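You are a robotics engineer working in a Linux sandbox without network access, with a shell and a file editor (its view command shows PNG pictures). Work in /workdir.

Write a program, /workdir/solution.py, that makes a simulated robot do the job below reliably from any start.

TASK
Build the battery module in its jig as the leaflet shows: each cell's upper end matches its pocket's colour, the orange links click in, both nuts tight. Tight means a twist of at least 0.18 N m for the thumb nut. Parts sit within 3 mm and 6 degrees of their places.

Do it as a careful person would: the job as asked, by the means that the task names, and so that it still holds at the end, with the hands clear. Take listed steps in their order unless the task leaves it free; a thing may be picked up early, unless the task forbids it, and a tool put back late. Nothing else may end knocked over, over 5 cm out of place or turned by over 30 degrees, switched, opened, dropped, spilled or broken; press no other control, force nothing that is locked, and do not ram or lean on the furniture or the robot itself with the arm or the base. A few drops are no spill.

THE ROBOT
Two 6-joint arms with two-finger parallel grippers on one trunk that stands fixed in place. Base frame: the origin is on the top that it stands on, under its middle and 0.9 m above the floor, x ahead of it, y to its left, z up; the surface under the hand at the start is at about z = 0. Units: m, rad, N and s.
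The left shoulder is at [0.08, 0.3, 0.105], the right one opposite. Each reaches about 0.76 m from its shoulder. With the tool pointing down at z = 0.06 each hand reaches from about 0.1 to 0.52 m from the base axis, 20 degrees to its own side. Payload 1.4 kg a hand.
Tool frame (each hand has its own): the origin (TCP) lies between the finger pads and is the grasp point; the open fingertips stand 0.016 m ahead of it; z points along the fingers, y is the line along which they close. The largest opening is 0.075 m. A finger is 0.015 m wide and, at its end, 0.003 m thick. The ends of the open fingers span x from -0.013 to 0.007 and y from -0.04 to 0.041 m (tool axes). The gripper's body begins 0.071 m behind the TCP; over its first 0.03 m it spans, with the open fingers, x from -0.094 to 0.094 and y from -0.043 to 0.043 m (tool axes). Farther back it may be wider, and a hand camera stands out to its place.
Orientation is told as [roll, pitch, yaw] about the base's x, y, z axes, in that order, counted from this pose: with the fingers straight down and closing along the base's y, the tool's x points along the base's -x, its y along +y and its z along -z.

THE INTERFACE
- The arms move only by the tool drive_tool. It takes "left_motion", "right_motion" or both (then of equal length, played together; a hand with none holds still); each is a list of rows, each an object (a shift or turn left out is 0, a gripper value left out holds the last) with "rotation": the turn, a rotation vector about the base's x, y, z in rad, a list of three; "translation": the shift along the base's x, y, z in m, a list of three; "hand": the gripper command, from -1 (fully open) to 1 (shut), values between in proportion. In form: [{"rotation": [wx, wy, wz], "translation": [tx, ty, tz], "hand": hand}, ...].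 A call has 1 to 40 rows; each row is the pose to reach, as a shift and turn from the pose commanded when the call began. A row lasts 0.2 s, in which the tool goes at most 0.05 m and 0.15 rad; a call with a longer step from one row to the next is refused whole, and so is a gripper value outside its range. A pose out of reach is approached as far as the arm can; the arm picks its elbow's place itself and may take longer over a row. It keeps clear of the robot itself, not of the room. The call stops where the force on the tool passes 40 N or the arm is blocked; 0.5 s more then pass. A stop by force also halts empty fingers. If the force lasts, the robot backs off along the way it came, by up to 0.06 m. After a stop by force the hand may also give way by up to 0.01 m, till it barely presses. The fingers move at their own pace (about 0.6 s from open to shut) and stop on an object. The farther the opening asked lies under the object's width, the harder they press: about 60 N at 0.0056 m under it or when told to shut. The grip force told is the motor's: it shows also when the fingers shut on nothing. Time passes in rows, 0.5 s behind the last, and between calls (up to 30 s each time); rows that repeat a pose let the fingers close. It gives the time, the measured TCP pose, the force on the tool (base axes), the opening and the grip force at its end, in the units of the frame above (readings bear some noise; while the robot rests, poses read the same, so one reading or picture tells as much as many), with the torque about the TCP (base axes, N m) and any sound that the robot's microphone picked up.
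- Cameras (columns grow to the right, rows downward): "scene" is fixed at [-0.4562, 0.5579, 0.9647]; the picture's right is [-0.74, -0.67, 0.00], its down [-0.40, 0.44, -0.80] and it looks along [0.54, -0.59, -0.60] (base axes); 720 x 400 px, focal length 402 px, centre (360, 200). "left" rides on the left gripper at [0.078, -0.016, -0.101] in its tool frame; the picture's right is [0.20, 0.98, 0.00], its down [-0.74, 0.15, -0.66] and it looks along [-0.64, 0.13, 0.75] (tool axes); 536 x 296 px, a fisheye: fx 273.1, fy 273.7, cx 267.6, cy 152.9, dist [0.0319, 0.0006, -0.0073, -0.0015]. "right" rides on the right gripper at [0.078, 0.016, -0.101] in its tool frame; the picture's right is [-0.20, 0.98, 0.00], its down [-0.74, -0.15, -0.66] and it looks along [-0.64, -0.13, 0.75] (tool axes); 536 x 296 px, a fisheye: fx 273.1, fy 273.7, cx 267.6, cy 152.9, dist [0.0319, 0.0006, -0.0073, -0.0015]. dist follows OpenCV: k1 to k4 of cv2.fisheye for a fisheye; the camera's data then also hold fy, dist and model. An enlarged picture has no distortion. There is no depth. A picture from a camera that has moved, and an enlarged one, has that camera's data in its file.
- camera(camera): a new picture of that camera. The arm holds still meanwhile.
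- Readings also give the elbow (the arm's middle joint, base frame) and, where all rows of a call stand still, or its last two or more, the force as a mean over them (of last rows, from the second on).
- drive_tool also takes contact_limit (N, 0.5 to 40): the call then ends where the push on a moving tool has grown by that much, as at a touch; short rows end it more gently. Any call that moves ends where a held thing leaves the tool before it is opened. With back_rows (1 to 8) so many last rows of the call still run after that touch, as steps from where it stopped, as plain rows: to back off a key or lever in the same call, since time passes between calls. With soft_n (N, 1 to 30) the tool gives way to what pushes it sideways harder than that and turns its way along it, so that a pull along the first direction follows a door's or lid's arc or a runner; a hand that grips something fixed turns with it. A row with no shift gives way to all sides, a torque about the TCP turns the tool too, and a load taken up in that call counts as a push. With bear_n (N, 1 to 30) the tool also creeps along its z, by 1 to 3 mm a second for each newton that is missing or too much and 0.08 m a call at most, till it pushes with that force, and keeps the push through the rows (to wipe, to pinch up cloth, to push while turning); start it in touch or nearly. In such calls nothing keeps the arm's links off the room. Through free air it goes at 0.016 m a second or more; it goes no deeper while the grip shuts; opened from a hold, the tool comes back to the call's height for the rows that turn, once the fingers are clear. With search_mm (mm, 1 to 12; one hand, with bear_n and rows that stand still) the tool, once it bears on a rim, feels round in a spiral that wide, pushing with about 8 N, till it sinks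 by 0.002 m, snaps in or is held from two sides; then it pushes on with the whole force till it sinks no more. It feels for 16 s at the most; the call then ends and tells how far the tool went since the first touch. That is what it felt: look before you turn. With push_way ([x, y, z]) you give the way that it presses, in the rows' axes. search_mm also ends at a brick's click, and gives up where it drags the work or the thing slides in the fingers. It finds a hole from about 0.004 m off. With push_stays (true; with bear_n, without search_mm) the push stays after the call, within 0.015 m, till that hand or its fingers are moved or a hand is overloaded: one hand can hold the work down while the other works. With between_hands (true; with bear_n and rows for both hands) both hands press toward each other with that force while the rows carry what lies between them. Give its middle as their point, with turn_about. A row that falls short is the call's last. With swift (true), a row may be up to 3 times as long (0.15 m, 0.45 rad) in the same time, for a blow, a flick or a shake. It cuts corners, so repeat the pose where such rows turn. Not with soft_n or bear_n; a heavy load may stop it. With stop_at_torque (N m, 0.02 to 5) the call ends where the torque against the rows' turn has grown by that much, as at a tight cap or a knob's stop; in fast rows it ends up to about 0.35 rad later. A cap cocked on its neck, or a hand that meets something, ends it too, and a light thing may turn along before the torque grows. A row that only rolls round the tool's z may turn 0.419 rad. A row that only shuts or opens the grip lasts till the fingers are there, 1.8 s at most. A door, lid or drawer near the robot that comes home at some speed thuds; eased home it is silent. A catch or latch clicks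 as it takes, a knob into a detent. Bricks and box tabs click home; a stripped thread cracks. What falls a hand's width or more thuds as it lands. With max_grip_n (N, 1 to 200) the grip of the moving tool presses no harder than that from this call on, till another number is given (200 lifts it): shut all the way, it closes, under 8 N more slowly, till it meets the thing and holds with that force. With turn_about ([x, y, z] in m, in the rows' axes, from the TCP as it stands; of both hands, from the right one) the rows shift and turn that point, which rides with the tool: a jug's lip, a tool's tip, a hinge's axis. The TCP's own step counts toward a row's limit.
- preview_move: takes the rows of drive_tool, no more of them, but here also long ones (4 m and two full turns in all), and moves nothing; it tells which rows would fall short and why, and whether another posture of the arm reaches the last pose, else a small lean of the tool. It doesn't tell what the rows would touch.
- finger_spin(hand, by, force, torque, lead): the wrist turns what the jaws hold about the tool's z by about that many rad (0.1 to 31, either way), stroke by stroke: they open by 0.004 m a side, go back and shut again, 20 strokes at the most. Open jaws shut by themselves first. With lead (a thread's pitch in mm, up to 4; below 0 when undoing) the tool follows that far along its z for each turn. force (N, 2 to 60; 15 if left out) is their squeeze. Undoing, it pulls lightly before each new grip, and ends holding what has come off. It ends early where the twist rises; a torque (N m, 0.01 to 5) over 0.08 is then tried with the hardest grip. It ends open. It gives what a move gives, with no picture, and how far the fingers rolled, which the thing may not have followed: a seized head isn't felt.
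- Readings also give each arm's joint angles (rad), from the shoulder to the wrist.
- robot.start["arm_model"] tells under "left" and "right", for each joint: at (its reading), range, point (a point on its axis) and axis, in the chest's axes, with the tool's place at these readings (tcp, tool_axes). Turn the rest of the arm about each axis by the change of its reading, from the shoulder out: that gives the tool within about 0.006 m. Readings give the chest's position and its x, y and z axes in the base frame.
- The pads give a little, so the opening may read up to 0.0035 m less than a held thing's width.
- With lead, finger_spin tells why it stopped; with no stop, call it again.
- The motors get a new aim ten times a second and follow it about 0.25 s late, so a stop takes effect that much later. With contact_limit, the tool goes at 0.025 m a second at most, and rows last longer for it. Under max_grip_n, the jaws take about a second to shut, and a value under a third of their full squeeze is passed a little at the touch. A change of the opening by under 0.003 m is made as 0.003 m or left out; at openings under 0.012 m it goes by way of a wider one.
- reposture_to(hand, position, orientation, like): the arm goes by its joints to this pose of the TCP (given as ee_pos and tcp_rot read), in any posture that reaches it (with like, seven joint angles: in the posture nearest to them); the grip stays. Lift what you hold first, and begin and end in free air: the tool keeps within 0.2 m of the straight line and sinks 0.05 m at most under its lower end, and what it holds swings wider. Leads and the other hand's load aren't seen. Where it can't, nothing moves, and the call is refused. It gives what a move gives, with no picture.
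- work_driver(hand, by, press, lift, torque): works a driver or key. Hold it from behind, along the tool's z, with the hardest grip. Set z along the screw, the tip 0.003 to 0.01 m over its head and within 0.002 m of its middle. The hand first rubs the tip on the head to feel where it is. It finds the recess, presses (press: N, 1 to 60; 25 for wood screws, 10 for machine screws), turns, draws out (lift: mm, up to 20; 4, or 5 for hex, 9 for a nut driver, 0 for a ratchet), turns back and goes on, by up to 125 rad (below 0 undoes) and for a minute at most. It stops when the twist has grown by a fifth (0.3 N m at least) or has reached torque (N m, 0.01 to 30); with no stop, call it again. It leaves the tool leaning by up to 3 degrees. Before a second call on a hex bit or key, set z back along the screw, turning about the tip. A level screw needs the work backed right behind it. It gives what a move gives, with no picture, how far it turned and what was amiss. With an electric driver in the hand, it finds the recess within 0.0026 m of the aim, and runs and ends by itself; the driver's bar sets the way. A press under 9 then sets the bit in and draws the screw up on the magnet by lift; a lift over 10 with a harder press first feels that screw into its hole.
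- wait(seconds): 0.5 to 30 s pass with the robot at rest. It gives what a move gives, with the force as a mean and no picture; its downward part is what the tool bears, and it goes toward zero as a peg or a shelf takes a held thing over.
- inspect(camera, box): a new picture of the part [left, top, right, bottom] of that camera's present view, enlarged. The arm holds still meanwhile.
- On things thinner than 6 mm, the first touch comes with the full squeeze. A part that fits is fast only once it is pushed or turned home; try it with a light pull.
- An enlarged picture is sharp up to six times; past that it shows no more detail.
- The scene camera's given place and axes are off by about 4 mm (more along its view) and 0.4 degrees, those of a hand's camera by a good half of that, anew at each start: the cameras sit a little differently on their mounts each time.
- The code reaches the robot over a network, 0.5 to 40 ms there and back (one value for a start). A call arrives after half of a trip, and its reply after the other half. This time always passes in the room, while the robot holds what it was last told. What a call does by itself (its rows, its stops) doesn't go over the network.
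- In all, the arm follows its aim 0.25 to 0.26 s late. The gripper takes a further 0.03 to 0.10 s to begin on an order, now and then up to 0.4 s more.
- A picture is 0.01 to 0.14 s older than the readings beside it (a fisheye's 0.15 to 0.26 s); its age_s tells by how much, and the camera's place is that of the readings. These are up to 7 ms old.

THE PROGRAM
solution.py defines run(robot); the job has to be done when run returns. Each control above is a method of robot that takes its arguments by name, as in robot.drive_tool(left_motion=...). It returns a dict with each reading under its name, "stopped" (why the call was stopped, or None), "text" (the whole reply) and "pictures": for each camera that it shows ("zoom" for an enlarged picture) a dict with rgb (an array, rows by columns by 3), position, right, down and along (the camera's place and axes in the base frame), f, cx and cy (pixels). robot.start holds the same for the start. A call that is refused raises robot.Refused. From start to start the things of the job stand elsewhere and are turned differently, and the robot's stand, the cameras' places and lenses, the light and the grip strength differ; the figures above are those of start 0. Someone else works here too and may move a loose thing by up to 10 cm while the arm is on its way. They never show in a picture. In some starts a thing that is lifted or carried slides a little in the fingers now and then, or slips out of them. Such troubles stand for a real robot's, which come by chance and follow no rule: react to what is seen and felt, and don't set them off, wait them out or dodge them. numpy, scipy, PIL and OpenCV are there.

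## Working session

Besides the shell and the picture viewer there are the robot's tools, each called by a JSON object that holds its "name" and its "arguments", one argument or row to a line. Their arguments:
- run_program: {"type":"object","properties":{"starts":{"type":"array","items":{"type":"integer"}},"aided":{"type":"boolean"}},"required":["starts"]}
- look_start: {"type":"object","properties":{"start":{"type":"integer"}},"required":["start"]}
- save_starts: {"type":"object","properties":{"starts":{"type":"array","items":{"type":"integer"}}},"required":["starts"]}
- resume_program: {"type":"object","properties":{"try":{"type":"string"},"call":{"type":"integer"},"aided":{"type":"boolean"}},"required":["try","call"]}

Start 0 reads:
clock: 0.0
left_ee_pos: [0.3051, 0.2971, 0.1297]
left_tcp_rot: [-0.004, 0.019, -0.002]
left_wrist_force: [-0.6, -0.2, -0.1]
left_wrist_torque: [0.01, -0.02, 0.01]
left_width: 0.075
left_grasp_force: 0.1
left_joint angles: [0.009, 0.082, 0.0, 1.724, 1.354, 1.567, 0.007]
left_elbow: [0.1021, 0.3, 0.3681]
right_ee_pos: [0.3987, -0.2968, 0.1192]
right_tcp_rot: [0.005, 0.026, 0.002]
right_wrist_force: [-0.4, -0.4, 0.1]
right_wrist_torque: [0.0, 0.01, -0.02]
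right_width: 0.075
right_grasp_force: 0.0
right_joint angles: [0.007, 0.461, 0.0, 1.285, 1.424, 1.566, 0.003]
right_elbow: [0.1971, -0.2989, 0.342]
chest position: [-0.0001, 0.0, 0.1049]
chest axes: [[1.0, 0.0, 0.0], [0.0, 1.0, 0.0], [0.0, 0.0, 1.0]]
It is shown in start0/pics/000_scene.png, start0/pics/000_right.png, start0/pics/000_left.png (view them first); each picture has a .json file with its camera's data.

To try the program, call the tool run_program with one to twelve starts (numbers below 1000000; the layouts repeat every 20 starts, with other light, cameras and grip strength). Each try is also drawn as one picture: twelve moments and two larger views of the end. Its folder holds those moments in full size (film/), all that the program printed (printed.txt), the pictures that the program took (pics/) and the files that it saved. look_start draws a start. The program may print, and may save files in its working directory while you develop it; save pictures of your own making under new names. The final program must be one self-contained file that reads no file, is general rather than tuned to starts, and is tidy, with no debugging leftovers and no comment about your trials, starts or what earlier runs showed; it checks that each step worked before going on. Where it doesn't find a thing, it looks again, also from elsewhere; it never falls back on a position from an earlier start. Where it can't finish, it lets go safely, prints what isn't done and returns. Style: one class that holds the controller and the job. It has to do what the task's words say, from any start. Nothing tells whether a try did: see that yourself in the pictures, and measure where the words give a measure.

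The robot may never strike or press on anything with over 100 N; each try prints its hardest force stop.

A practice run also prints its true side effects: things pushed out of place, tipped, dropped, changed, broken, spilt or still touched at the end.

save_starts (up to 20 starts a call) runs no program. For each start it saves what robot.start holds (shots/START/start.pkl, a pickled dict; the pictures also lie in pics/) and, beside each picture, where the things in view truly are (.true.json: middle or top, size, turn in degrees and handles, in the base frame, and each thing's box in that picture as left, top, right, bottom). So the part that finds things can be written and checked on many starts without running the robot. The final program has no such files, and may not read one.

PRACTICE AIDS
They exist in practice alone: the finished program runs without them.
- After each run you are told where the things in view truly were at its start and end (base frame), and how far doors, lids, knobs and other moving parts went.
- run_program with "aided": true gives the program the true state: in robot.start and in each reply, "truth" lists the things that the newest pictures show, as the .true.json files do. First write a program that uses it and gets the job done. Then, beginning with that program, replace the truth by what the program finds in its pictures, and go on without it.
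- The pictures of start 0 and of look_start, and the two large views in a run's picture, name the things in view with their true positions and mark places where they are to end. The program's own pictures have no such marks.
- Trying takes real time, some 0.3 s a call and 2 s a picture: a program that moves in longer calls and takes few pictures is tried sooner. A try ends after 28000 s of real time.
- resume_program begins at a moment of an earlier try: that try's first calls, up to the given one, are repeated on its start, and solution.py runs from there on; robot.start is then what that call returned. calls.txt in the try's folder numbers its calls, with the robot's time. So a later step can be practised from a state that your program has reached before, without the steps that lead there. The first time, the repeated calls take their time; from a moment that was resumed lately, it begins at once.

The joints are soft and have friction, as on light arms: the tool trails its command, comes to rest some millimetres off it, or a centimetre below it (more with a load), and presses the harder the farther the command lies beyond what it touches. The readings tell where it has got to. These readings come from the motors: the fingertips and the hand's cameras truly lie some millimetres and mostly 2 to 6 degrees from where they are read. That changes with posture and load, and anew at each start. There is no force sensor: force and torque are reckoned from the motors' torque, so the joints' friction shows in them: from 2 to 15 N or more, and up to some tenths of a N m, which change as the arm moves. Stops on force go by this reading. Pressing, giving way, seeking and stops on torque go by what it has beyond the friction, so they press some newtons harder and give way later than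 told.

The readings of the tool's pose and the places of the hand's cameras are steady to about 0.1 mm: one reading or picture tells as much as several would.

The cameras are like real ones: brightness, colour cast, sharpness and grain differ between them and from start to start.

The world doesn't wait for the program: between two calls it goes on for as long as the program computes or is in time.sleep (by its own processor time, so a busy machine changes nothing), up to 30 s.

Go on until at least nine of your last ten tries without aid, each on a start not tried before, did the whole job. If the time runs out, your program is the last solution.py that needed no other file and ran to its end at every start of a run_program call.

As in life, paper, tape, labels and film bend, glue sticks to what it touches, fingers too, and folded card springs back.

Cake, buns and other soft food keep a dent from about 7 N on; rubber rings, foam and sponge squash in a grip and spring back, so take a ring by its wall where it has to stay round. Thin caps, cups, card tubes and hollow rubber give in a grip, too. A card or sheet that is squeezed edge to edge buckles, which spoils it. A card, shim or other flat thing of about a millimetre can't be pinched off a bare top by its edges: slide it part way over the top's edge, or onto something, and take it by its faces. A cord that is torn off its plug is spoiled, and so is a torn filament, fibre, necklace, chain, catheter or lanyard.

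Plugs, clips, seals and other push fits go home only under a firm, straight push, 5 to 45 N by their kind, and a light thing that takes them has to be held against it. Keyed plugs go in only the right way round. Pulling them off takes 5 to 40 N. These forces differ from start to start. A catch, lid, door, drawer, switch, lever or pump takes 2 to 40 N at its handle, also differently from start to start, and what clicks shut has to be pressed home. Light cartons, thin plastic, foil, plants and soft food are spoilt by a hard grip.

```bash
cd /workdir; ls -laR . | head -50; cat start0/pics/*.json; nproc; free -g; python3 -V; pip list 2>/dev/null
```

```text
.:
total 16
drwxr-xr-x  4 agent agent 4096 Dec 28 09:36 .
drwxr-xr-x 22 root  root  4096 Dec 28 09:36 ..
drwxr-xr-x  2 agent agent 4096 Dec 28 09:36 pics
drwxr-xr-x  3 agent agent 4096 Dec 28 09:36 start0

./pics:
total 8
drwxr-xr-x 2 agent agent 4096 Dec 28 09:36 .
drwxr-xr-x 4 agent agent 4096 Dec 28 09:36 ..

./start0:
total 12
drwxr-xr-x 3 agent agent 4096 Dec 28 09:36 .
drwxr-xr-x 4 agent agent 4096 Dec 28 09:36 ..
drwxr-xr-x 2 agent agent 4096 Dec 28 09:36 pics

./start0/pics:
total 1136
drwxr-xr-x 2 agent agent   4096 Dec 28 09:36 .
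drwxr-xr-x 3 agent agent   4096 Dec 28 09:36 ..
-rw-r--r-- 1 agent agent    275 Jan  1  1970 000_left.json
-rw-r--r-- 1 agent agent 284397 Jan  1  1970 000_left.png
-rw-r--r-- 1 agent agent    274 Jan  1  1970 000_right.json
-rw-r--r-- 1 agent agent 271103 Jan  1  1970 000_right.png
-rw-r--r-- 1 agent agent    197 Jan  1  1970 000_scene.json
-rw-r--r-- 1 agent agent 578589 Jan  1  1970 000_scene.png
{"position": [0.2286, 0.2811, 0.2324], "right": [-0.2036, 0.9791, 0.0016], "down": [0.7512, 0.1552, 0.6415], "along": [0.6279, 0.1318, -0.7671], "f": 273.1, "cx": 267.6, "cy": 152.9, "fy": 273.7, "dist": [0.0319, 0.0006, -0.0073, -0.0015], "model": "fisheye", "age_s": 0.156}{"position": [0.323, -0.2821, 0.2213], "right": [0.1987, 0.98, -0.0007], "down": [0.7566, -0.153, 0.6357], "along": [0.6229, -0.1268, -0.7719], "f": 273.1, "cx": 267.6, "cy": 152.9, "fy": 273.7, "dist": [0.0319, 0.0006, -0.0073, -0.0015], "model": "fisheye", "age_s": 0.226}{"position": [-0.4562, 0.5579, 0.9647], "right": [-0.739, -0.6737, 0.0], "down": [-0.403, 0.442, -0.8014], "along": [0.5399, -0.5922, -0.5981], "f": 402.5, "cx": 360.0, "cy": 200.0, "age_s": 0.047}2
               total        used        free      shared  buff/cache   available
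Mem:               3           0           3           0           0           3
Swap:              0           0           0
Python 3.13.15
```

View /workdir/start0/pics/000_scene.png

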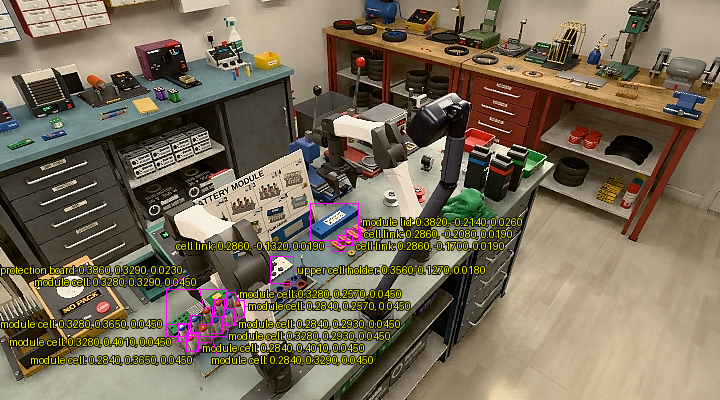

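View /workdir/start0/pics/000_right.png

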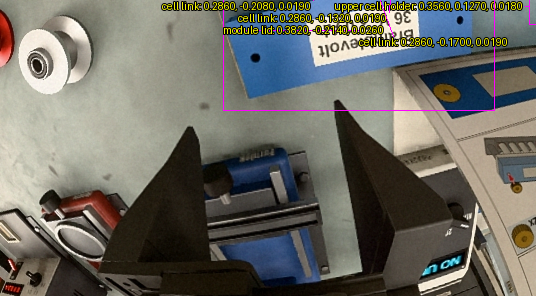

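View /workdir/start0/pics/000_left.png

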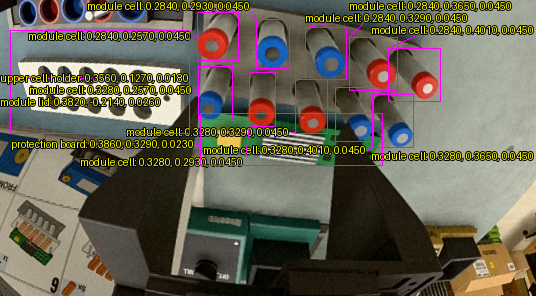

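{"name": "save_starts", "arguments": {
  "starts": [0,1,2,3,4,5,6,7,8,9,10,11,12,13,14,15,16,17,18,19]
}}

```text
shots/0: start.pkl, pics/000_scene.true.json, pics/000_right.true.json, pics/000_left.true.json
shots/1: start.pkl, pics/000_scene.true.json, pics/000_right.true.json, pics/000_left.true.json
shots/2: start.pkl, pics/000_scene.true.json, pics/000_right.true.json, pics/000_left.true.json
shots/3: start.pkl, pics/000_scene.true.json, pics/000_right.true.json, pics/000_left.true.json
shots/4: start.pkl, pics/000_scene.true.json, pics/000_right.true.json, pics/000_left.true.json
shots/5: start.pkl, pics/000_scene.true.json, pics/000_right.true.json, pics/000_left.true.json
shots/6: start.pkl, pics/000_scene.true.json, pics/000_right.true.json, pics/000_left.true.json
shots/7: start.pkl, pics/000_scene.true.json, pics/000_right.true.json, pics/000_left.true.json
shots/8: start.pkl, pics/000_scene.true.json, pics/000_right.true.json, pics/000_left.true.json
shots/9: start.pkl, pics/000_scene.true.json, pics/000_right.true.json, pics/000_left.true.json
shots/10: start.pkl, pics/000_scene.true.json, pics/000_right.true.json, pics/000_left.true.json
shots/11: start.pkl, pics/000_scene.true.json, pics/000_right.true.json, pics/000_left.true.json
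shots/12: start.pkl, pics/000_scene.true.json, pics/000_right.true.json, pics/000_left.true.json
shots/13: start.pkl, pics/000_scene.true.json, pics/000_right.true.json, pics/000_left.true.json
shots/14: start.pkl, pics/000_scene.true.json, pics/000_right.true.json, pics/000_left.true.json
shots/15: start.pkl, pics/000_scene.true.json, pics/000_right.true.json, pics/000_left.true.json
shots/16: start.pkl, pics/000_scene.true.json, pics/000_right.true.json, pics/000_left.true.json
shots/17: start.pkl, pics/000_scene.true.json, pics/000_right.true.json, pics/000_left.true.json
shots/18: start.pkl, pics/000_scene.true.json, pics/000_right.true.json, pics/000_left.true.json
shots/19: start.pkl, pics/000_scene.true.json, pics/000_right.true.json, pics/000_left.true.json
```

{"name": "look_start", "arguments": {
  "start": 1
}}

```text
clock: 0.0
left_ee_pos: [0.305, 0.2971, 0.1351]
left_tcp_rot: [-0.004, 0.021, 0.0]
left_wrist_force: [-0.2, -0.5, 0.6]
left_wrist_torque: [0.03, -0.01, -0.03]
left_width: 0.0749
left_grasp_force: 0.0
left_joint angles: [0.007, 0.082, 0.0, 1.703, 1.375, 1.567, 0.009]
left_elbow: [0.1019, 0.3001, 0.3677]
right_ee_pos: [0.3985, -0.2967, 0.12]
right_tcp_rot: [0.003, 0.028, 0.001]
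right_wrist_force: [0.8, 0.0, -0.1]
right_wrist_torque: [-0.01, 0.01, -0.02]
right_width: 0.0749
right_grasp_force: 0.2
right_joint angles: [0.007, 0.461, 0.0, 1.281, 1.428, 1.567, 0.005]
right_elbow: [0.1971, -0.299, 0.3408]
chest position: [0.0, -0.0, 0.1049]
chest axes: [[1.0, 0.0, 0.0], [0.0, 1.0, 0.0], [0.0, 0.0, 1.0]]
pictures: runs/002_start1/pics/000_scene.png, runs/002_start1/pics/000_right.png, runs/002_start1/pics/000_left.png
```

```bash
cd /workdir; ls -R shots/0; cat shots/0/pics/000_scene.true.json; echo; cat shots/0/pics/000_left.true.json; echo; python3 -c "
import pickle
d=pickle.load(open('shots/0/start.pkl','rb'))
for k,v in d.items():
    if k=='pictures':
        for c,p in v.items(): print(c,{kk:(vv.shape if hasattr(vv,'shape') and vv.ndim>1 else vv) for kk,vv in p.items()})
    else: print(k,':',v)
"; python3 -c "import cv2,scipy,numpy,PIL;print(cv2.__version__,scipy.__version__,numpy.__version__,PIL.__version__)"; python3 -c "import matplotlib" ; python3 -c "import torch"; which gcc g++
```

```text
shots/0:
pics
start.pkl

shots/0/pics:
000_left.json
000_left.png
000_left.true.json
000_right.json
000_right.png
000_right.true.json
000_scene.json
000_scene.png
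000_scene.true.json
{"time_s": 0.0, "things": [{"name": "module cell", "centre": [0.284, 0.401, 0.045], "size": [0.018, 0.018, 0.065], "yaw": -90.0, "tilt": 0, "foot_top_z": [0.012, 0.077], "box": [186, 333, 198, 351]}, {"name": "module cell", "centre": [0.284, 0.329, 0.045], "size": [0.018, 0.018, 0.065], "yaw": -90.0, "tilt": 180, "foot_top_z": [0.012, 0.077], "box": [211, 316, 222, 333]}, {"name": "module cell", "centre": [0.284, 0.365, 0.045], "size": [0.018, 0.018, 0.065], "yaw": -90.0, "tilt": 0, "foot_top_z": [0.012, 0.077], "box": [199, 324, 211, 342]}, {"name": "module cell", "centre": [0.284, 0.293, 0.045], "size": [0.018, 0.018, 0.065], "yaw": -90.0, "tilt": 180, "foot_top_z": [0.012, 0.077], "box": [223, 308, 234, 325]}, {"name": "module cell", "centre": [0.284, 0.257, 0.045], "size": [0.018, 0.018, 0.065], "yaw": -90.0, "tilt": 0, "foot_top_z": [0.012, 0.077], "box": [235, 300, 244, 317]}, {"name": "module cell", "centre": [0.328, 0.401, 0.045], "size": [0.018, 0.018, 0.065], "yaw": -90.0, "tilt": 180, "foot_top_z": [0.012, 0.077], "box": [178, 323, 188, 341]}, {"name": "module cell", "centre": [0.328, 0.329, 0.045], "size": [0.018, 0.018, 0.065], "yaw": -90.0, "tilt": 0, "foot_top_z": [0.012, 0.077], "box": [203, 307, 212, 324]}, {"name": "module cell", "centre": [0.328, 0.365, 0.045], "size": [0.018, 0.018, 0.065], "yaw": -90.0, "tilt": 180, "foot_top_z": [0.012, 0.077], "box": [190, 315, 201, 332]}, {"name": "module cell", "centre": [0.328, 0.293, 0.045], "size": [0.018, 0.018, 0.065], "yaw": -90.0, "tilt": 0, "foot_top_z": [0.012, 0.077], "box": [214, 299, 224, 316]}, {"name": "module cell", "centre": [0.328, 0.257, 0.045], "size": [0.018, 0.018, 0.065], "yaw": -90.0, "tilt": 180, "foot_top_z": [0.012, 0.077], "box": [226, 292, 235, 308]}, {"name": "upper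 cell holder", "centre": [0.356, 0.127, 0.018], "size": [0.19, 0.06, 0.012], "yaw": -90.0, "tilt": 0, "foot_top_z": [0.012, 0.024], "box": [270, 256, 293, 283]}, {"name": "protection board", "centre": [0.386, 0.329, 0.023], "size": [0.176, 0.044, 0.022], "yaw": -90.0, "tilt": 0, "foot_top_z": [0.012, 0.034], "box": [166, 289, 227, 336]}, {"name": "module lid", "centre": [0.382, -0.214, 0.026], "size": [0.19, 0.06, 0.027], "yaw": -90.0, "tilt": 0, "foot_top_z": [0.012, 0.039], "box": [310, 203, 358, 240]}, {"name": "cell link", "centre": [0.286, -0.132, 0.019], "size": [0.019, 0.052, 0.013], "yaw": -90.0, "tilt": 0, "foot_top_z": [0.012, 0.025], "box": [331, 240, 345, 251]}, {"name": "cell link", "centre": [0.286, -0.17, 0.019], "size": [0.019, 0.052, 0.013], "yaw": -90.0, "tilt": 0, "foot_top_z": [0.012, 0.025], "box": [338, 235, 352, 245]}, {"name": "cell link", "centre": [0.286, -0.208, 0.019], "size": [0.019, 0.052, 0.013], "yaw": -90.0, "tilt": 0, "foot_top_z": [0.012, 0.025], "box": [346, 229, 360, 240]}]}
{"time_s": 0.0, "things": [{"name": "module cell", "centre": [0.284, 0.401, 0.045], "size": [0.018, 0.018, 0.065], "yaw": -90.0, "tilt": 0, "foot_top_z": [0.012, 0.077], "box": [388, 48, 440, 101]}, {"name": "module cell", "centre": [0.284, 0.329, 0.045], "size": [0.018, 0.018, 0.065], "yaw": -90.0, "tilt": 180, "foot_top_z": [0.012, 0.077], "box": [305, 27, 346, 79]}, {"name": "module cell", "centre": [0.284, 0.365, 0.045], "size": [0.018, 0.018, 0.065], "yaw": -90.0, "tilt": 0, "foot_top_z": [0.012, 0.077], "box": [349, 37, 397, 90]}, {"name": "module cell", "centre": [0.284, 0.293, 0.045], "size": [0.018, 0.018, 0.065], "yaw": -90.0, "tilt": 180, "foot_top_z": [0.012, 0.077], "box": [256, 19, 289, 68]}, {"name": "module cell", "centre": [0.284, 0.257, 0.045], "size":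 [0.018, 0.018, 0.065], "yaw": -90.0, "tilt": 0, "foot_top_z": [0.012, 0.077], "box": [197, 12, 238, 60]}, {"name": "module cell", "centre": [0.328, 0.401, 0.045], "size": [0.018, 0.018, 0.065], "yaw": -90.0, "tilt": 180, "foot_top_z": [0.012, 0.077], "box": [372, 94, 413, 147]}, {"name": "module cell", "centre": [0.328, 0.329, 0.045], "size": [0.018, 0.018, 0.065], "yaw": -90.0, "tilt": 0, "foot_top_z": [0.012, 0.077], "box": [295, 79, 327, 133]}, {"name": "module cell", "centre": [0.328, 0.365, 0.045], "size": [0.018, 0.018, 0.065], "yaw": -90.0, "tilt": 180, "foot_top_z": [0.012, 0.077], "box": [335, 87, 373, 141]}, {"name": "module cell", "centre": [0.328, 0.293, 0.045], "size": [0.018, 0.018, 0.065], "yaw": -90.0, "tilt": 0, "foot_top_z": [0.012, 0.077], "box": [249, 72, 275, 126]}, {"name": "module cell", "centre": [0.328, 0.257, 0.045], "size": [0.018, 0.018, 0.065], "yaw": -90.0, "tilt": 180, "foot_top_z": [0.012, 0.077], "box": [198, 66, 232, 119]}, {"name": "upper cell holder", "centre": [0.356, 0.127, 0.018], "size": [0.19, 0.06, 0.012], "yaw": -90.0, "tilt": 0, "foot_top_z": [0.012, 0.024], "box": [10, 30, 189, 133]}, {"name": "protection board", "centre": [0.386, 0.329, 0.023], "size": [0.176, 0.044, 0.022], "yaw": -90.0, "tilt": 0, "foot_top_z": [0.012, 0.034], "box": [200, 113, 382, 165]}, {"name": "module lid", "centre": [0.382, -0.214, 0.026], "size": [0.19, 0.06, 0.027], "yaw": -90.0, "tilt": 0, "foot_top_z": [0.012, 0.039], "box": [-48, 68, -17, 127]}, {"name": "cell link", "centre": [0.286, -0.132, 0.019], "size": [0.019, 0.052, 0.013], "yaw": -90.0, "tilt": 0, "foot_top_z": [0.012, 0.025]}, {"name": "cell link", "centre": [0.286, -0.17, 0.019], "size": [0.019, 0.052, 0.013], "yaw": -90.0, "tilt": 0, "foot_top_z": [0.012, 0.025]}, {"name": "cell link",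 "centre": [0.286, -0.208, 0.019], "size": [0.019, 0.052, 0.013], "yaw": -90.0, "tilt": 0, "foot_top_z": [0.012, 0.025]}]}
stopped : None
text : clock: 0.0
left_ee_pos: [0.3051, 0.2971, 0.1297]
left_tcp_rot: [-0.004, 0.019, -0.002]
left_wrist_force: [-0.6, -0.2, -0.1]
left_wrist_torque: [0.01, -0.02, 0.01]
left_width: 0.075
left_grasp_force: 0.1
left_joint angles: [0.009, 0.082, 0.0, 1.724, 1.354, 1.567, 0.007]
left_elbow: [0.1021, 0.3, 0.3681]
right_ee_pos: [0.3987, -0.2968, 0.1192]
right_tcp_rot: [0.005, 0.026, 0.002]
right_wrist_force: [-0.4, -0.4, 0.1]
right_wrist_torque: [0.0, 0.01, -0.02]
right_width: 0.075
right_grasp_force: 0.0
right_joint angles: [0.007, 0.461, 0.0, 1.285, 1.424, 1.566, 0.003]
right_elbow: [0.1971, -0.2989, 0.342]
chest position: [-0.0001, 0.0, 0.1049]
chest axes: [[1.0, 0.0, 0.0], [0.0, 1.0, 0.0], [0.0, 0.0, 1.0]]
clock : 0.0
left_ee_pos : [0.3051, 0.2971, 0.1297]
left_tcp_rot : [-0.004, 0.019, -0.002]
left_wrist_force : [-0.6, -0.2, -0.1]
left_wrist_torque : [0.01, -0.02, 0.01]
left_width : 0.075
left_grasp_force : 0.1
left_joint angles : [0.009, 0.082, 0.0, 1.724, 1.354, 1.567, 0.007]
left_elbow : [0.1021, 0.3, 0.3681]
right_ee_pos : [0.3987, -0.2968, 0.1192]
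right_tcp_rot : [0.005, 0.026, 0.002]
right_wrist_force : [-0.4, -0.4, 0.1]
right_wrist_torque : [0.0, 0.01, -0.02]
right_width : 0.075
right_grasp_force : 0.0
right_joint angles : [0.007, 0.461, 0.0, 1.285, 1.424, 1.566, 0.003]
right_elbow : [0.1971, -0.2989, 0.342]
chest position : [-0.0001, 0.0, 0.1049]
chest axes : [[1.0, 0.0, 0.0], [0.0, 1.0, 0.0], [0.0, 0.0, 1.0]]
scene {'position': array([-0.4562,  0.5579,  0.9647]), 'right': array([-0.739 , -0.6737,  0.    ]), 'down': array([-0.403 ,  0.442 , -0.8014]), 'along': array([ 0.5399, -0.5922, -0.5981]), 'f': 402.5, 'cx': 360.0, 'cy': 200.0, 'age_s': 0.047, 'rgb': (400, 720, 3)}
right {'position': array([ 0.323 , -0.2821,  0.2213]), 'right': array([ 1.987e-01,  9.800e-01, -7.000e-04]), 'down': array([ 0.7566, -0.153 ,  0.6357]), 'along': array([ 0.6229, -0.1268, -0.7719]), 'f': 273.1, 'cx': 267.6, 'cy': 152.9, 'fy': 273.7, 'dist': array([ 0.0319,  0.0006, -0.0073, -0.0015]), 'model': 'fisheye', 'age_s': 0.226, 'rgb': (296, 536, 3)}
left {'position': array([0.2286, 0.2811, 0.2324]), 'right': array([-0.2036,  0.9791,  0.0016]), 'down': array([0.7512, 0.1552, 0.6415]), 'along': array([ 0.6279,  0.1318, -0.7671]), 'f': 273.1, 'cx': 267.6, 'cy': 152.9, 'fy': 273.7, 'dist': array([ 0.0319,  0.0006, -0.0073, -0.0015]), 'model': 'fisheye', 'age_s': 0.156, 'rgb': (296, 536, 3)}
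arm_model : {'left': {'at': [0.00873, 0.08186, 0.00017, 1.72491, 1.35455, 1.56783, 0.00768], 'range': [[-2.58309, 3.01942], [-1.53589, 2.05949], [0.0, 0.0], [0.03491, 3.05433], [-1.53589, 1.53589], [0.03491, 3.10669], [-2.05949, 2.05949]], 'point': [[0.06, 0.3, -0.0409], [0.08, 0.2998, 0.0], [0.08, 0.2998, 0.0], [0.1016, 0.2996, 0.2632], [0.3538, 0.2974, 0.2642], [0.3919, 0.2971, 0.1895], [0.3517, 0.2974, 0.1549]], 'axis': [[0.0, 0.0, -1.0], [0.0087, 1.0, 0.0], [0.0, 0.0, 0.0], [0.0087, 1.0, 0.0], [0.0087, 1.0, 0.0], [0.9998, -0.0087, -0.0197], [0.0197, 0.0027, 0.9998]], 'slides': [False, False, False, False, False, False, False], 'tcp': [0.3051, 0.297, 0.0248], 'tool_axes': [[-0.9998, 0.001, 0.0197], [0.0009, 1.0, -0.0028], [-0.0197, -0.0027, -0.9998]]}, 'right': {'at': [0.00663, 0.46059, 0.0, 1.28421, 1.42384, 1.56608, 0.00401], 'range': [[-2.58309, 3.01942], [-1.53589, 2.05949], [0.0, 0.0], [0.03491, 3.05433], [-1.53589, 1.53589], [0.03491, 3.10669], [-2.05949, 2.05949]], 'point': [[0.06, -0.3, -0.0409], [0.08, -0.2998, 0.0], [0.08, -0.2998, 0.0], [0.1973, -0.2991, 0.2365], [0.449, -0.2974, 0.2532], [0.4865, -0.2972, 0.1782], [0.446, -0.2973, 0.144]], 'axis': [[0.0, 0.0, 1.0], [-0.0066, 1.0, 0.0], [0.0, 0.0, 0.0], [-0.0066, 1.0, 0.0], [-0.0066, 1.0, 0.0], [-0.9996, -0.0066, 0.027], [-0.027, 0.0046, -0.9996]], 'slides': [False, False, False, False, False, False, False], 'tcp': [0.3985, -0.2968, 0.0142], 'tool_axes': [[-0.9996, -0.0026, 0.027], [-0.0025, 1.0, 0.0046], [-0.027, 0.0046, -0.9996]]}}
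4.12.0 1.16.1 2.3.5 12.3.0Traceback (most recent call last):
  File "<string>", line 1, in <module>
    import matplotlib
ModuleNotFoundError: No module named 'matplotlib'
Traceback (most recent call last):
  File "<string>", line 1, in <module>
    import torch
ModuleNotFoundError: No module named 'torch'
which: no gcc in (/usr/local/sbin:/usr/local/bin:/usr/sbin:/usr/bin:/sbin:/bin)
which: no g++ in (/usr/local/sbin:/usr/local/bin:/usr/sbin:/usr/bin:/sbin:/bin)
```

View /workdir/runs/002_start1/pics/000_scene.png

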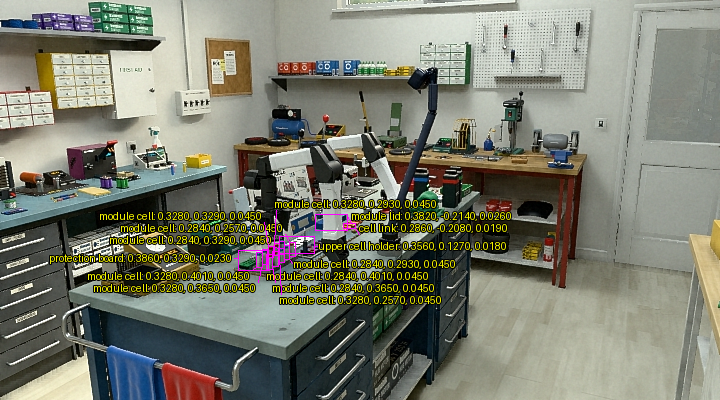

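```bash
cd /workdir; cat > lay.py <<'E'
import json,pickle,collections
for s in range(20):
    th={}
    for c in ['scene','left','right']:
        for t in json.load(open(f'shots/{s}/pics/000_{c}.true.json'))['things']:
            th[(t['name'],tuple(t['centre']))]=t
    d=pickle.load(open(f'shots/{s}/start.pkl','rb'))
    print('==',s,d['pictures']['scene']['position'],d['pictures']['scene']['f'],d['left_ee_pos'],d['right_ee_pos'],d['chest position'])
    g=collections.defaultdict(list)
    for k,t in sorted(th.items()): g[t['name']].append((t['centre'],t['yaw'],t['tilt']))
    for n,v in g.items():
        if n=='module cell': print('  ',n,len(v),v[0],v[-1],''.join('R' if x[2]==0 else 'B' for x in v))
        else: print('  ',n,v)
E
python3 lay.py
python3 - <<'E'
import pickle,numpy as np,cv2
for c in ['scene','left','right']:
    ims=[pickle.load(open(f'/workdir/shots/{s}/start.pkl','rb'))['pictures'][c]['rgb'] for s in range(20)]
    ims=[cv2.resize(i,(480,266),interpolation=cv2.INTER_AREA) for i in ims]
    m=np.vstack([np.hstack(ims[r*4:r*4+4]) for r in range(5)])
    cv2.imwrite(f'/workdir/pics/all_{c}.png',m[...,::-1])
E
```

```text
== 0 [-0.4562  0.5579  0.9647] 402.5 [0.3051, 0.2971, 0.1297] [0.3987, -0.2968, 0.1192] [-0.0001, 0.0, 0.1049]
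   cell link [([0.286, -0.208, 0.019], -90.0, 0), ([0.286, -0.17, 0.019], -90.0, 0), ([0.286, -0.132, 0.019], -90.0, 0)]
   module cell 10 ([0.284, 0.257, 0.045], -90.0, 0) ([0.328, 0.401, 0.045], -90.0, 180) RBBRRBRRBB
   module lid [([0.382, -0.214, 0.026], -90.0, 0)]
   protection board [([0.386, 0.329, 0.023], -90.0, 0)]
   upper cell holder [([0.356, 0.127, 0.018], -90.0, 0)]
== 1 [-0.8041  1.8823  0.7124] 549.5 [0.305, 0.2971, 0.1351] [0.3985, -0.2967, 0.12] [0.0, -0.0, 0.1049]
   cell link [([0.286, -0.208, 0.019], -90.0, 0), ([0.286, -0.17, 0.019], -90.0, 0), ([0.286, -0.132, 0.019], -90.0, 0)]
   module cell 10 ([0.284, 0.257, 0.045], -90.0, 0) ([0.328, 0.401, 0.045], -90.0, 180) RBBRRBRRBB
   module lid [([0.382, -0.214, 0.026], -90.0, 0)]
   protection board [([0.386, 0.329, 0.023], -90.0, 0)]
   upper cell holder [([0.356, 0.127, 0.018], -90.0, 0)]
== 2 [-0.9137 -2.6758  0.91  ] 482.4 [0.3084, 0.2974, 0.1161] [0.3982, -0.2971, 0.1203] [0.0001, -0.0001, 0.1052]
   cell link [([0.286, -0.208, 0.019], -90.0, 0), ([0.286, -0.17, 0.019], -90.0, 0), ([0.286, -0.132, 0.019], -90.0, 0)]
   module cell 10 ([0.284, 0.257, 0.045], -90.0, 0) ([0.328, 0.401, 0.045], -90.0, 180) RBBRRBRRBB
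   module lid [([0.382, -0.214, 0.026], -90.0, 0)]
   protection board [([0.386, 0.329, 0.023], -90.0, 0)]
   upper cell holder [([0.356, 0.127, 0.018], -90.0, 0)]
== 3 [-9.0750e-01  9.0000e-04  1.3342e+00] 370.2 [0.3075, 0.2968, 0.1203] [0.3968, -0.297, 0.1239] [0.0001, 0.0, 0.1049]
   cell link [([0.286, -0.208, 0.019], -90.0, 0), ([0.286, -0.17, 0.019], -90.0, 0), ([0.286, -0.132, 0.019], -90.0, 0)]
   module cell 10 ([0.284, 0.257, 0.045], -90.0, 0) ([0.328, 0.401, 0.045], -90.0, 180) RBBRRBRRBB
   module lid [([0.382, -0.214, 0.026], -90.0, 0)]
   protection board [([0.386, 0.329, 0.023], -90.0, 0)]
   upper cell holder [([0.356, 0.127, 0.018], -90.0, 0)]
== 4 [-1.0952  1.1939  0.6308] 549.5 [0.3076, 0.2973, 0.1149] [0.3984, -0.2973, 0.1198] [-0.0, -0.0001, 0.105]
   cell link [([0.286, -0.208, 0.019], -90.0, 0), ([0.286, -0.17, 0.019], -90.0, 0), ([0.286, -0.132, 0.019], -90.0, 0)]
   module cell 10 ([0.284, 0.257, 0.045], -90.0, 0) ([0.328, 0.401, 0.045], -90.0, 180) RBBRRBRRBB
   module lid [([0.382, -0.214, 0.026], -90.0, 0)]
   protection board [([0.386, 0.329, 0.023], -90.0, 0)]
   upper cell holder [([0.356, 0.127, 0.018], -90.0, 0)]
== 5 [-1.0361 -2.5832  0.8665] 460.6 [0.3051, 0.2973, 0.1378] [0.397, -0.2973, 0.1244] [-0.0, 0.0002, 0.1049]
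   cell link [([0.286, -0.208, 0.019], -90.0, 0), ([0.286, -0.17, 0.019], -90.0, 0), ([0.286, -0.132, 0.019], -90.0, 0)]
   module cell 10 ([0.284, 0.257, 0.045], -90.0, 0) ([0.328, 0.401, 0.045], -90.0, 180) RBBRRBRRBB
   module lid [([0.382, -0.214, 0.026], -90.0, 0)]
   protection board [([0.386, 0.329, 0.023], -90.0, 0)]
   upper cell holder [([0.356, 0.127, 0.018], -90.0, 0)]
== 6 [-0.2814  0.6182  0.9894] 348.4 [0.3053, 0.2971, 0.1323] [0.3975, -0.2965, 0.1194] [0.0002, 0.0, 0.105]
   cell link [([0.286, -0.208, 0.019], -90.0, 0), ([0.286, -0.17, 0.019], -90.0, 0), ([0.286, -0.132, 0.019], -90.0, 0)]
   module cell 10 ([0.284, 0.257, 0.045], -90.0, 0) ([0.328, 0.401, 0.045], -90.0, 180) RBBRRBRRBB
   module lid [([0.382, -0.214, 0.026], -90.0, 0)]
   protection board [([0.386, 0.329, 0.023], -90.0, 0)]
   upper cell holder [([0.356, 0.127, 0.018], -90.0, 0)]
== 7 [-0.8623  0.819   0.7952] 549.5 [0.3061, 0.2973, 0.1216] [0.3982, -0.2974, 0.1205] [-0.0002, 0.0001, 0.1051]
   cell link [([0.286, -0.208, 0.019], -90.0, 0), ([0.286, -0.17, 0.019], -90.0, 0), ([0.286, -0.132, 0.019], -90.0, 0)]
   module cell 10 ([0.284, 0.257, 0.045], -90.0, 0) ([0.328, 0.401, 0.045], -90.0, 180) RBBRRBRRBB
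   module lid [([0.382, -0.214, 0.026], -90.0, 0)]
   protection board [([0.386, 0.329, 0.023], -90.0, 0)]
   upper cell holder [([0.356, 0.127, 0.018], -90.0, 0)]
== 8 [-0.4134  0.5483  1.028 ] 367.6 [0.3056, 0.297, 0.1272] [0.3973, -0.2969, 0.1214] [0.0001, 0.0001, 0.105]
   cell link [([0.286, -0.208, 0.019], -90.0, 0), ([0.286, -0.17, 0.019], -90.0, 0), ([0.286, -0.132, 0.019], -90.0, 0)]
   module cell 10 ([0.284, 0.257, 0.045], -90.0, 0) ([0.328, 0.401, 0.045], -90.0, 180) RBBRRBRRBB
   module lid [([0.382, -0.214, 0.026], -90.0, 0)]
   protection board [([0.386, 0.329, 0.023], -90.0, 0)]
   upper cell holder [([0.356, 0.127, 0.018], -90.0, 0)]
== 9 [-0.4676  1.4796  0.6106] 549.5 [0.3056, 0.297, 0.1269] [0.3978, -0.2962, 0.1188] [-0.0001, -0.0001, 0.105]
   cell link [([0.286, -0.208, 0.019], -90.0, 0), ([0.286, -0.17, 0.019], -90.0, 0), ([0.286, -0.132, 0.019], -90.0, 0)]
   module cell 10 ([0.284, 0.257, 0.045], -90.0, 0) ([0.328, 0.401, 0.045], -90.0, 180) RBBRRBRRBB
   module lid [([0.382, -0.214, 0.026], -90.0, 0)]
   protection board [([0.386, 0.329, 0.023], -90.0, 0)]
   upper cell holder [([0.356, 0.127, 0.018], -90.0, 0)]
== 10 [-0.3199  0.8022  1.4028] 380.6 [0.306, 0.2975, 0.1271] [0.3987, -0.2969, 0.1276] [0.0002, -0.0001, 0.1049]
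   cell link [([0.286, -0.208, 0.019], -90.0, 0), ([0.286, -0.17, 0.019], -90.0, 0), ([0.286, -0.132, 0.019], -90.0, 0)]
   module cell 10 ([0.284, 0.257, 0.045], -90.0, 0) ([0.328, 0.401, 0.045], -90.0, 180) RBBRRBRRBB
   module lid [([0.382, -0.214, 0.026], -90.0, 0)]
   protection board [([0.386, 0.329, 0.023], -90.0, 0)]
   upper cell holder [([0.356, 0.127, 0.018], -90.0, 0)]
== 11 [-1.0304  2.3939  0.9928] 549.5 [0.3042, 0.2972, 0.1407] [0.3979, -0.2969, 0.12] [-0.0001, -0.0, 0.1051]
   cell link [([0.286, -0.208, 0.019], -90.0, 0), ([0.286, -0.17, 0.019], -90.0, 0), ([0.286, -0.132, 0.019], -90.0, 0)]
   module cell 10 ([0.284, 0.257, 0.045], -90.0, 0) ([0.328, 0.401, 0.045], -90.0, 180) RBBRRBRRBB
   module lid [([0.382, -0.214, 0.026], -90.0, 0)]
   protection board [([0.386, 0.329, 0.023], -90.0, 0)]
   upper cell holder [([0.356, 0.127, 0.018], -90.0, 0)]
== 12 [-1.6365  1.2008  1.3671] 549.5 [0.3059, 0.2974, 0.1234] [0.398, -0.297, 0.1201] [0.0001, 0.0, 0.1049]
   cell link [([0.286, -0.208, 0.019], -90.0, 0), ([0.286, -0.17, 0.019], -90.0, 0), ([0.286, -0.132, 0.019], -90.0, 0)]
   module cell 10 ([0.284, 0.257, 0.045], -90.0, 0) ([0.328, 0.401, 0.045], -90.0, 180) RBBRRBRRBB
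   module lid [([0.382, -0.214, 0.026], -90.0, 0)]
   protection board [([0.386, 0.329, 0.023], -90.0, 0)]
   upper cell holder [([0.356, 0.127, 0.018], -90.0, 0)]
== 13 [-0.1397  0.5336  1.2403] 275.2 [0.3053, 0.2971, 0.1288] [0.3979, -0.2968, 0.1209] [-0.0002, 0.0001, 0.105]
   cell link [([0.286, -0.208, 0.019], -90.0, 0), ([0.286, -0.17, 0.019], -90.0, 0), ([0.286, -0.132, 0.019], -90.0, 0)]
   module cell 10 ([0.284, 0.257, 0.045], -90.0, 0) ([0.328, 0.401, 0.045], -90.0, 180) RBBRRBRRBB
   module lid [([0.382, -0.214, 0.026], -90.0, 0)]
   protection board [([0.386, 0.329, 0.023], -90.0, 0)]
   upper cell holder [([0.356, 0.127, 0.018], -90.0, 0)]
== 14 [-1.4685  1.4837  0.9554] 549.5 [0.3057, 0.2969, 0.127] [0.3957, -0.297, 0.1223] [0.0001, 0.0001, 0.1048]
   cell link [([0.286, -0.208, 0.019], -90.0, 0), ([0.286, -0.17, 0.019], -90.0, 0), ([0.286, -0.132, 0.019], -90.0, 0)]
   module cell 10 ([0.284, 0.257, 0.045], -90.0, 0) ([0.328, 0.401, 0.045], -90.0, 180) RBBRRBRRBB
   module lid [([0.382, -0.214, 0.026], -90.0, 0)]
   protection board [([0.386, 0.329, 0.023], -90.0, 0)]
   upper cell holder [([0.356, 0.127, 0.018], -90.0, 0)]
== 15 [-0.8675 -2.7335  0.8675] 489.6 [0.306, 0.2977, 0.124] [0.3966, -0.2974, 0.1226] [0.0, -0.0001, 0.105]
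   cell link [([0.286, -0.208, 0.019], -90.0, 0), ([0.286, -0.17, 0.019], -90.0, 0), ([0.286, -0.132, 0.019], -90.0, 0)]
   module cell 10 ([0.284, 0.257, 0.045], -90.0, 0) ([0.328, 0.401, 0.045], -90.0, 180) RBBRRBRRBB
   module lid [([0.382, -0.214, 0.026], -90.0, 0)]
   protection board [([0.386, 0.329, 0.023], -90.0, 0)]
   upper cell holder [([0.356, 0.127, 0.018], -90.0, 0)]
== 16 [-0.3047  0.8093  1.3995] 379.3 [0.3059, 0.297, 0.1234] [0.3981, -0.2963, 0.1185] [-0.0001, -0.0, 0.1051]
   cell link [([0.286, -0.208, 0.019], -90.0, 0), ([0.286, -0.17, 0.019], -90.0, 0), ([0.286, -0.132, 0.019], -90.0, 0)]
   module cell 10 ([0.284, 0.257, 0.045], -90.0, 0) ([0.328, 0.401, 0.045], -90.0, 180) RBBRRBRRBB
   module lid [([0.382, -0.214, 0.026], -90.0, 0)]
   protection board [([0.386, 0.329, 0.023], -90.0, 0)]
   upper cell holder [([0.356, 0.127, 0.018], -90.0, 0)]
== 17 [-0.9936 -2.571   0.9709] 471.2 [0.3073, 0.2973, 0.128] [0.399, -0.2975, 0.1271] [0.0001, -0.0, 0.105]
   cell link [([0.286, -0.208, 0.019], -90.0, 0), ([0.286, -0.17, 0.019], -90.0, 0), ([0.286, -0.132, 0.019], -90.0, 0)]
   module cell 10 ([0.284, 0.257, 0.045], -90.0, 0) ([0.328, 0.401, 0.045], -90.0, 180) RBBRRBRRBB
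   module lid [([0.382, -0.214, 0.026], -90.0, 0)]
   protection board [([0.386, 0.329, 0.023], -90.0, 0)]
   upper cell holder [([0.356, 0.127, 0.018], -90.0, 0)]
== 18 [-0.9753  2.4421  0.8566] 549.5 [0.3062, 0.2967, 0.1241] [0.3981, -0.2965, 0.1202] [-0.0001, -0.0, 0.1048]
   cell link [([0.286, -0.208, 0.019], -90.0, 0), ([0.286, -0.17, 0.019], -90.0, 0), ([0.286, -0.132, 0.019], -90.0, 0)]
   module cell 10 ([0.284, 0.257, 0.045], -90.0, 0) ([0.328, 0.401, 0.045], -90.0, 180) RBBRRBRRBB
   module lid [([0.382, -0.214, 0.026], -90.0, 0)]
   protection board [([0.386, 0.329, 0.023], -90.0, 0)]
   upper cell holder [([0.356, 0.127, 0.018], -90.0, 0)]
== 19 [-1.6235  1.2252  1.3384] 549.5 [0.305, 0.2969, 0.1358] [0.3973, -0.297, 0.1209] [0.0002, -0.0, 0.1051]
   cell link [([0.286, -0.208, 0.019], -90.0, 0), ([0.286, -0.17, 0.019], -90.0, 0), ([0.286, -0.132, 0.019], -90.0, 0)]
   module cell 10 ([0.284, 0.257, 0.045], -90.0, 0) ([0.328, 0.401, 0.045], -90.0, 180) RBBRRBRRBB
   module lid [([0.382, -0.214, 0.026], -90.0, 0)]
   protection board [([0.386, 0.329, 0.023], -90.0, 0)]
   upper cell holder [([0.356, 0.127, 0.018], -90.0, 0)]
```

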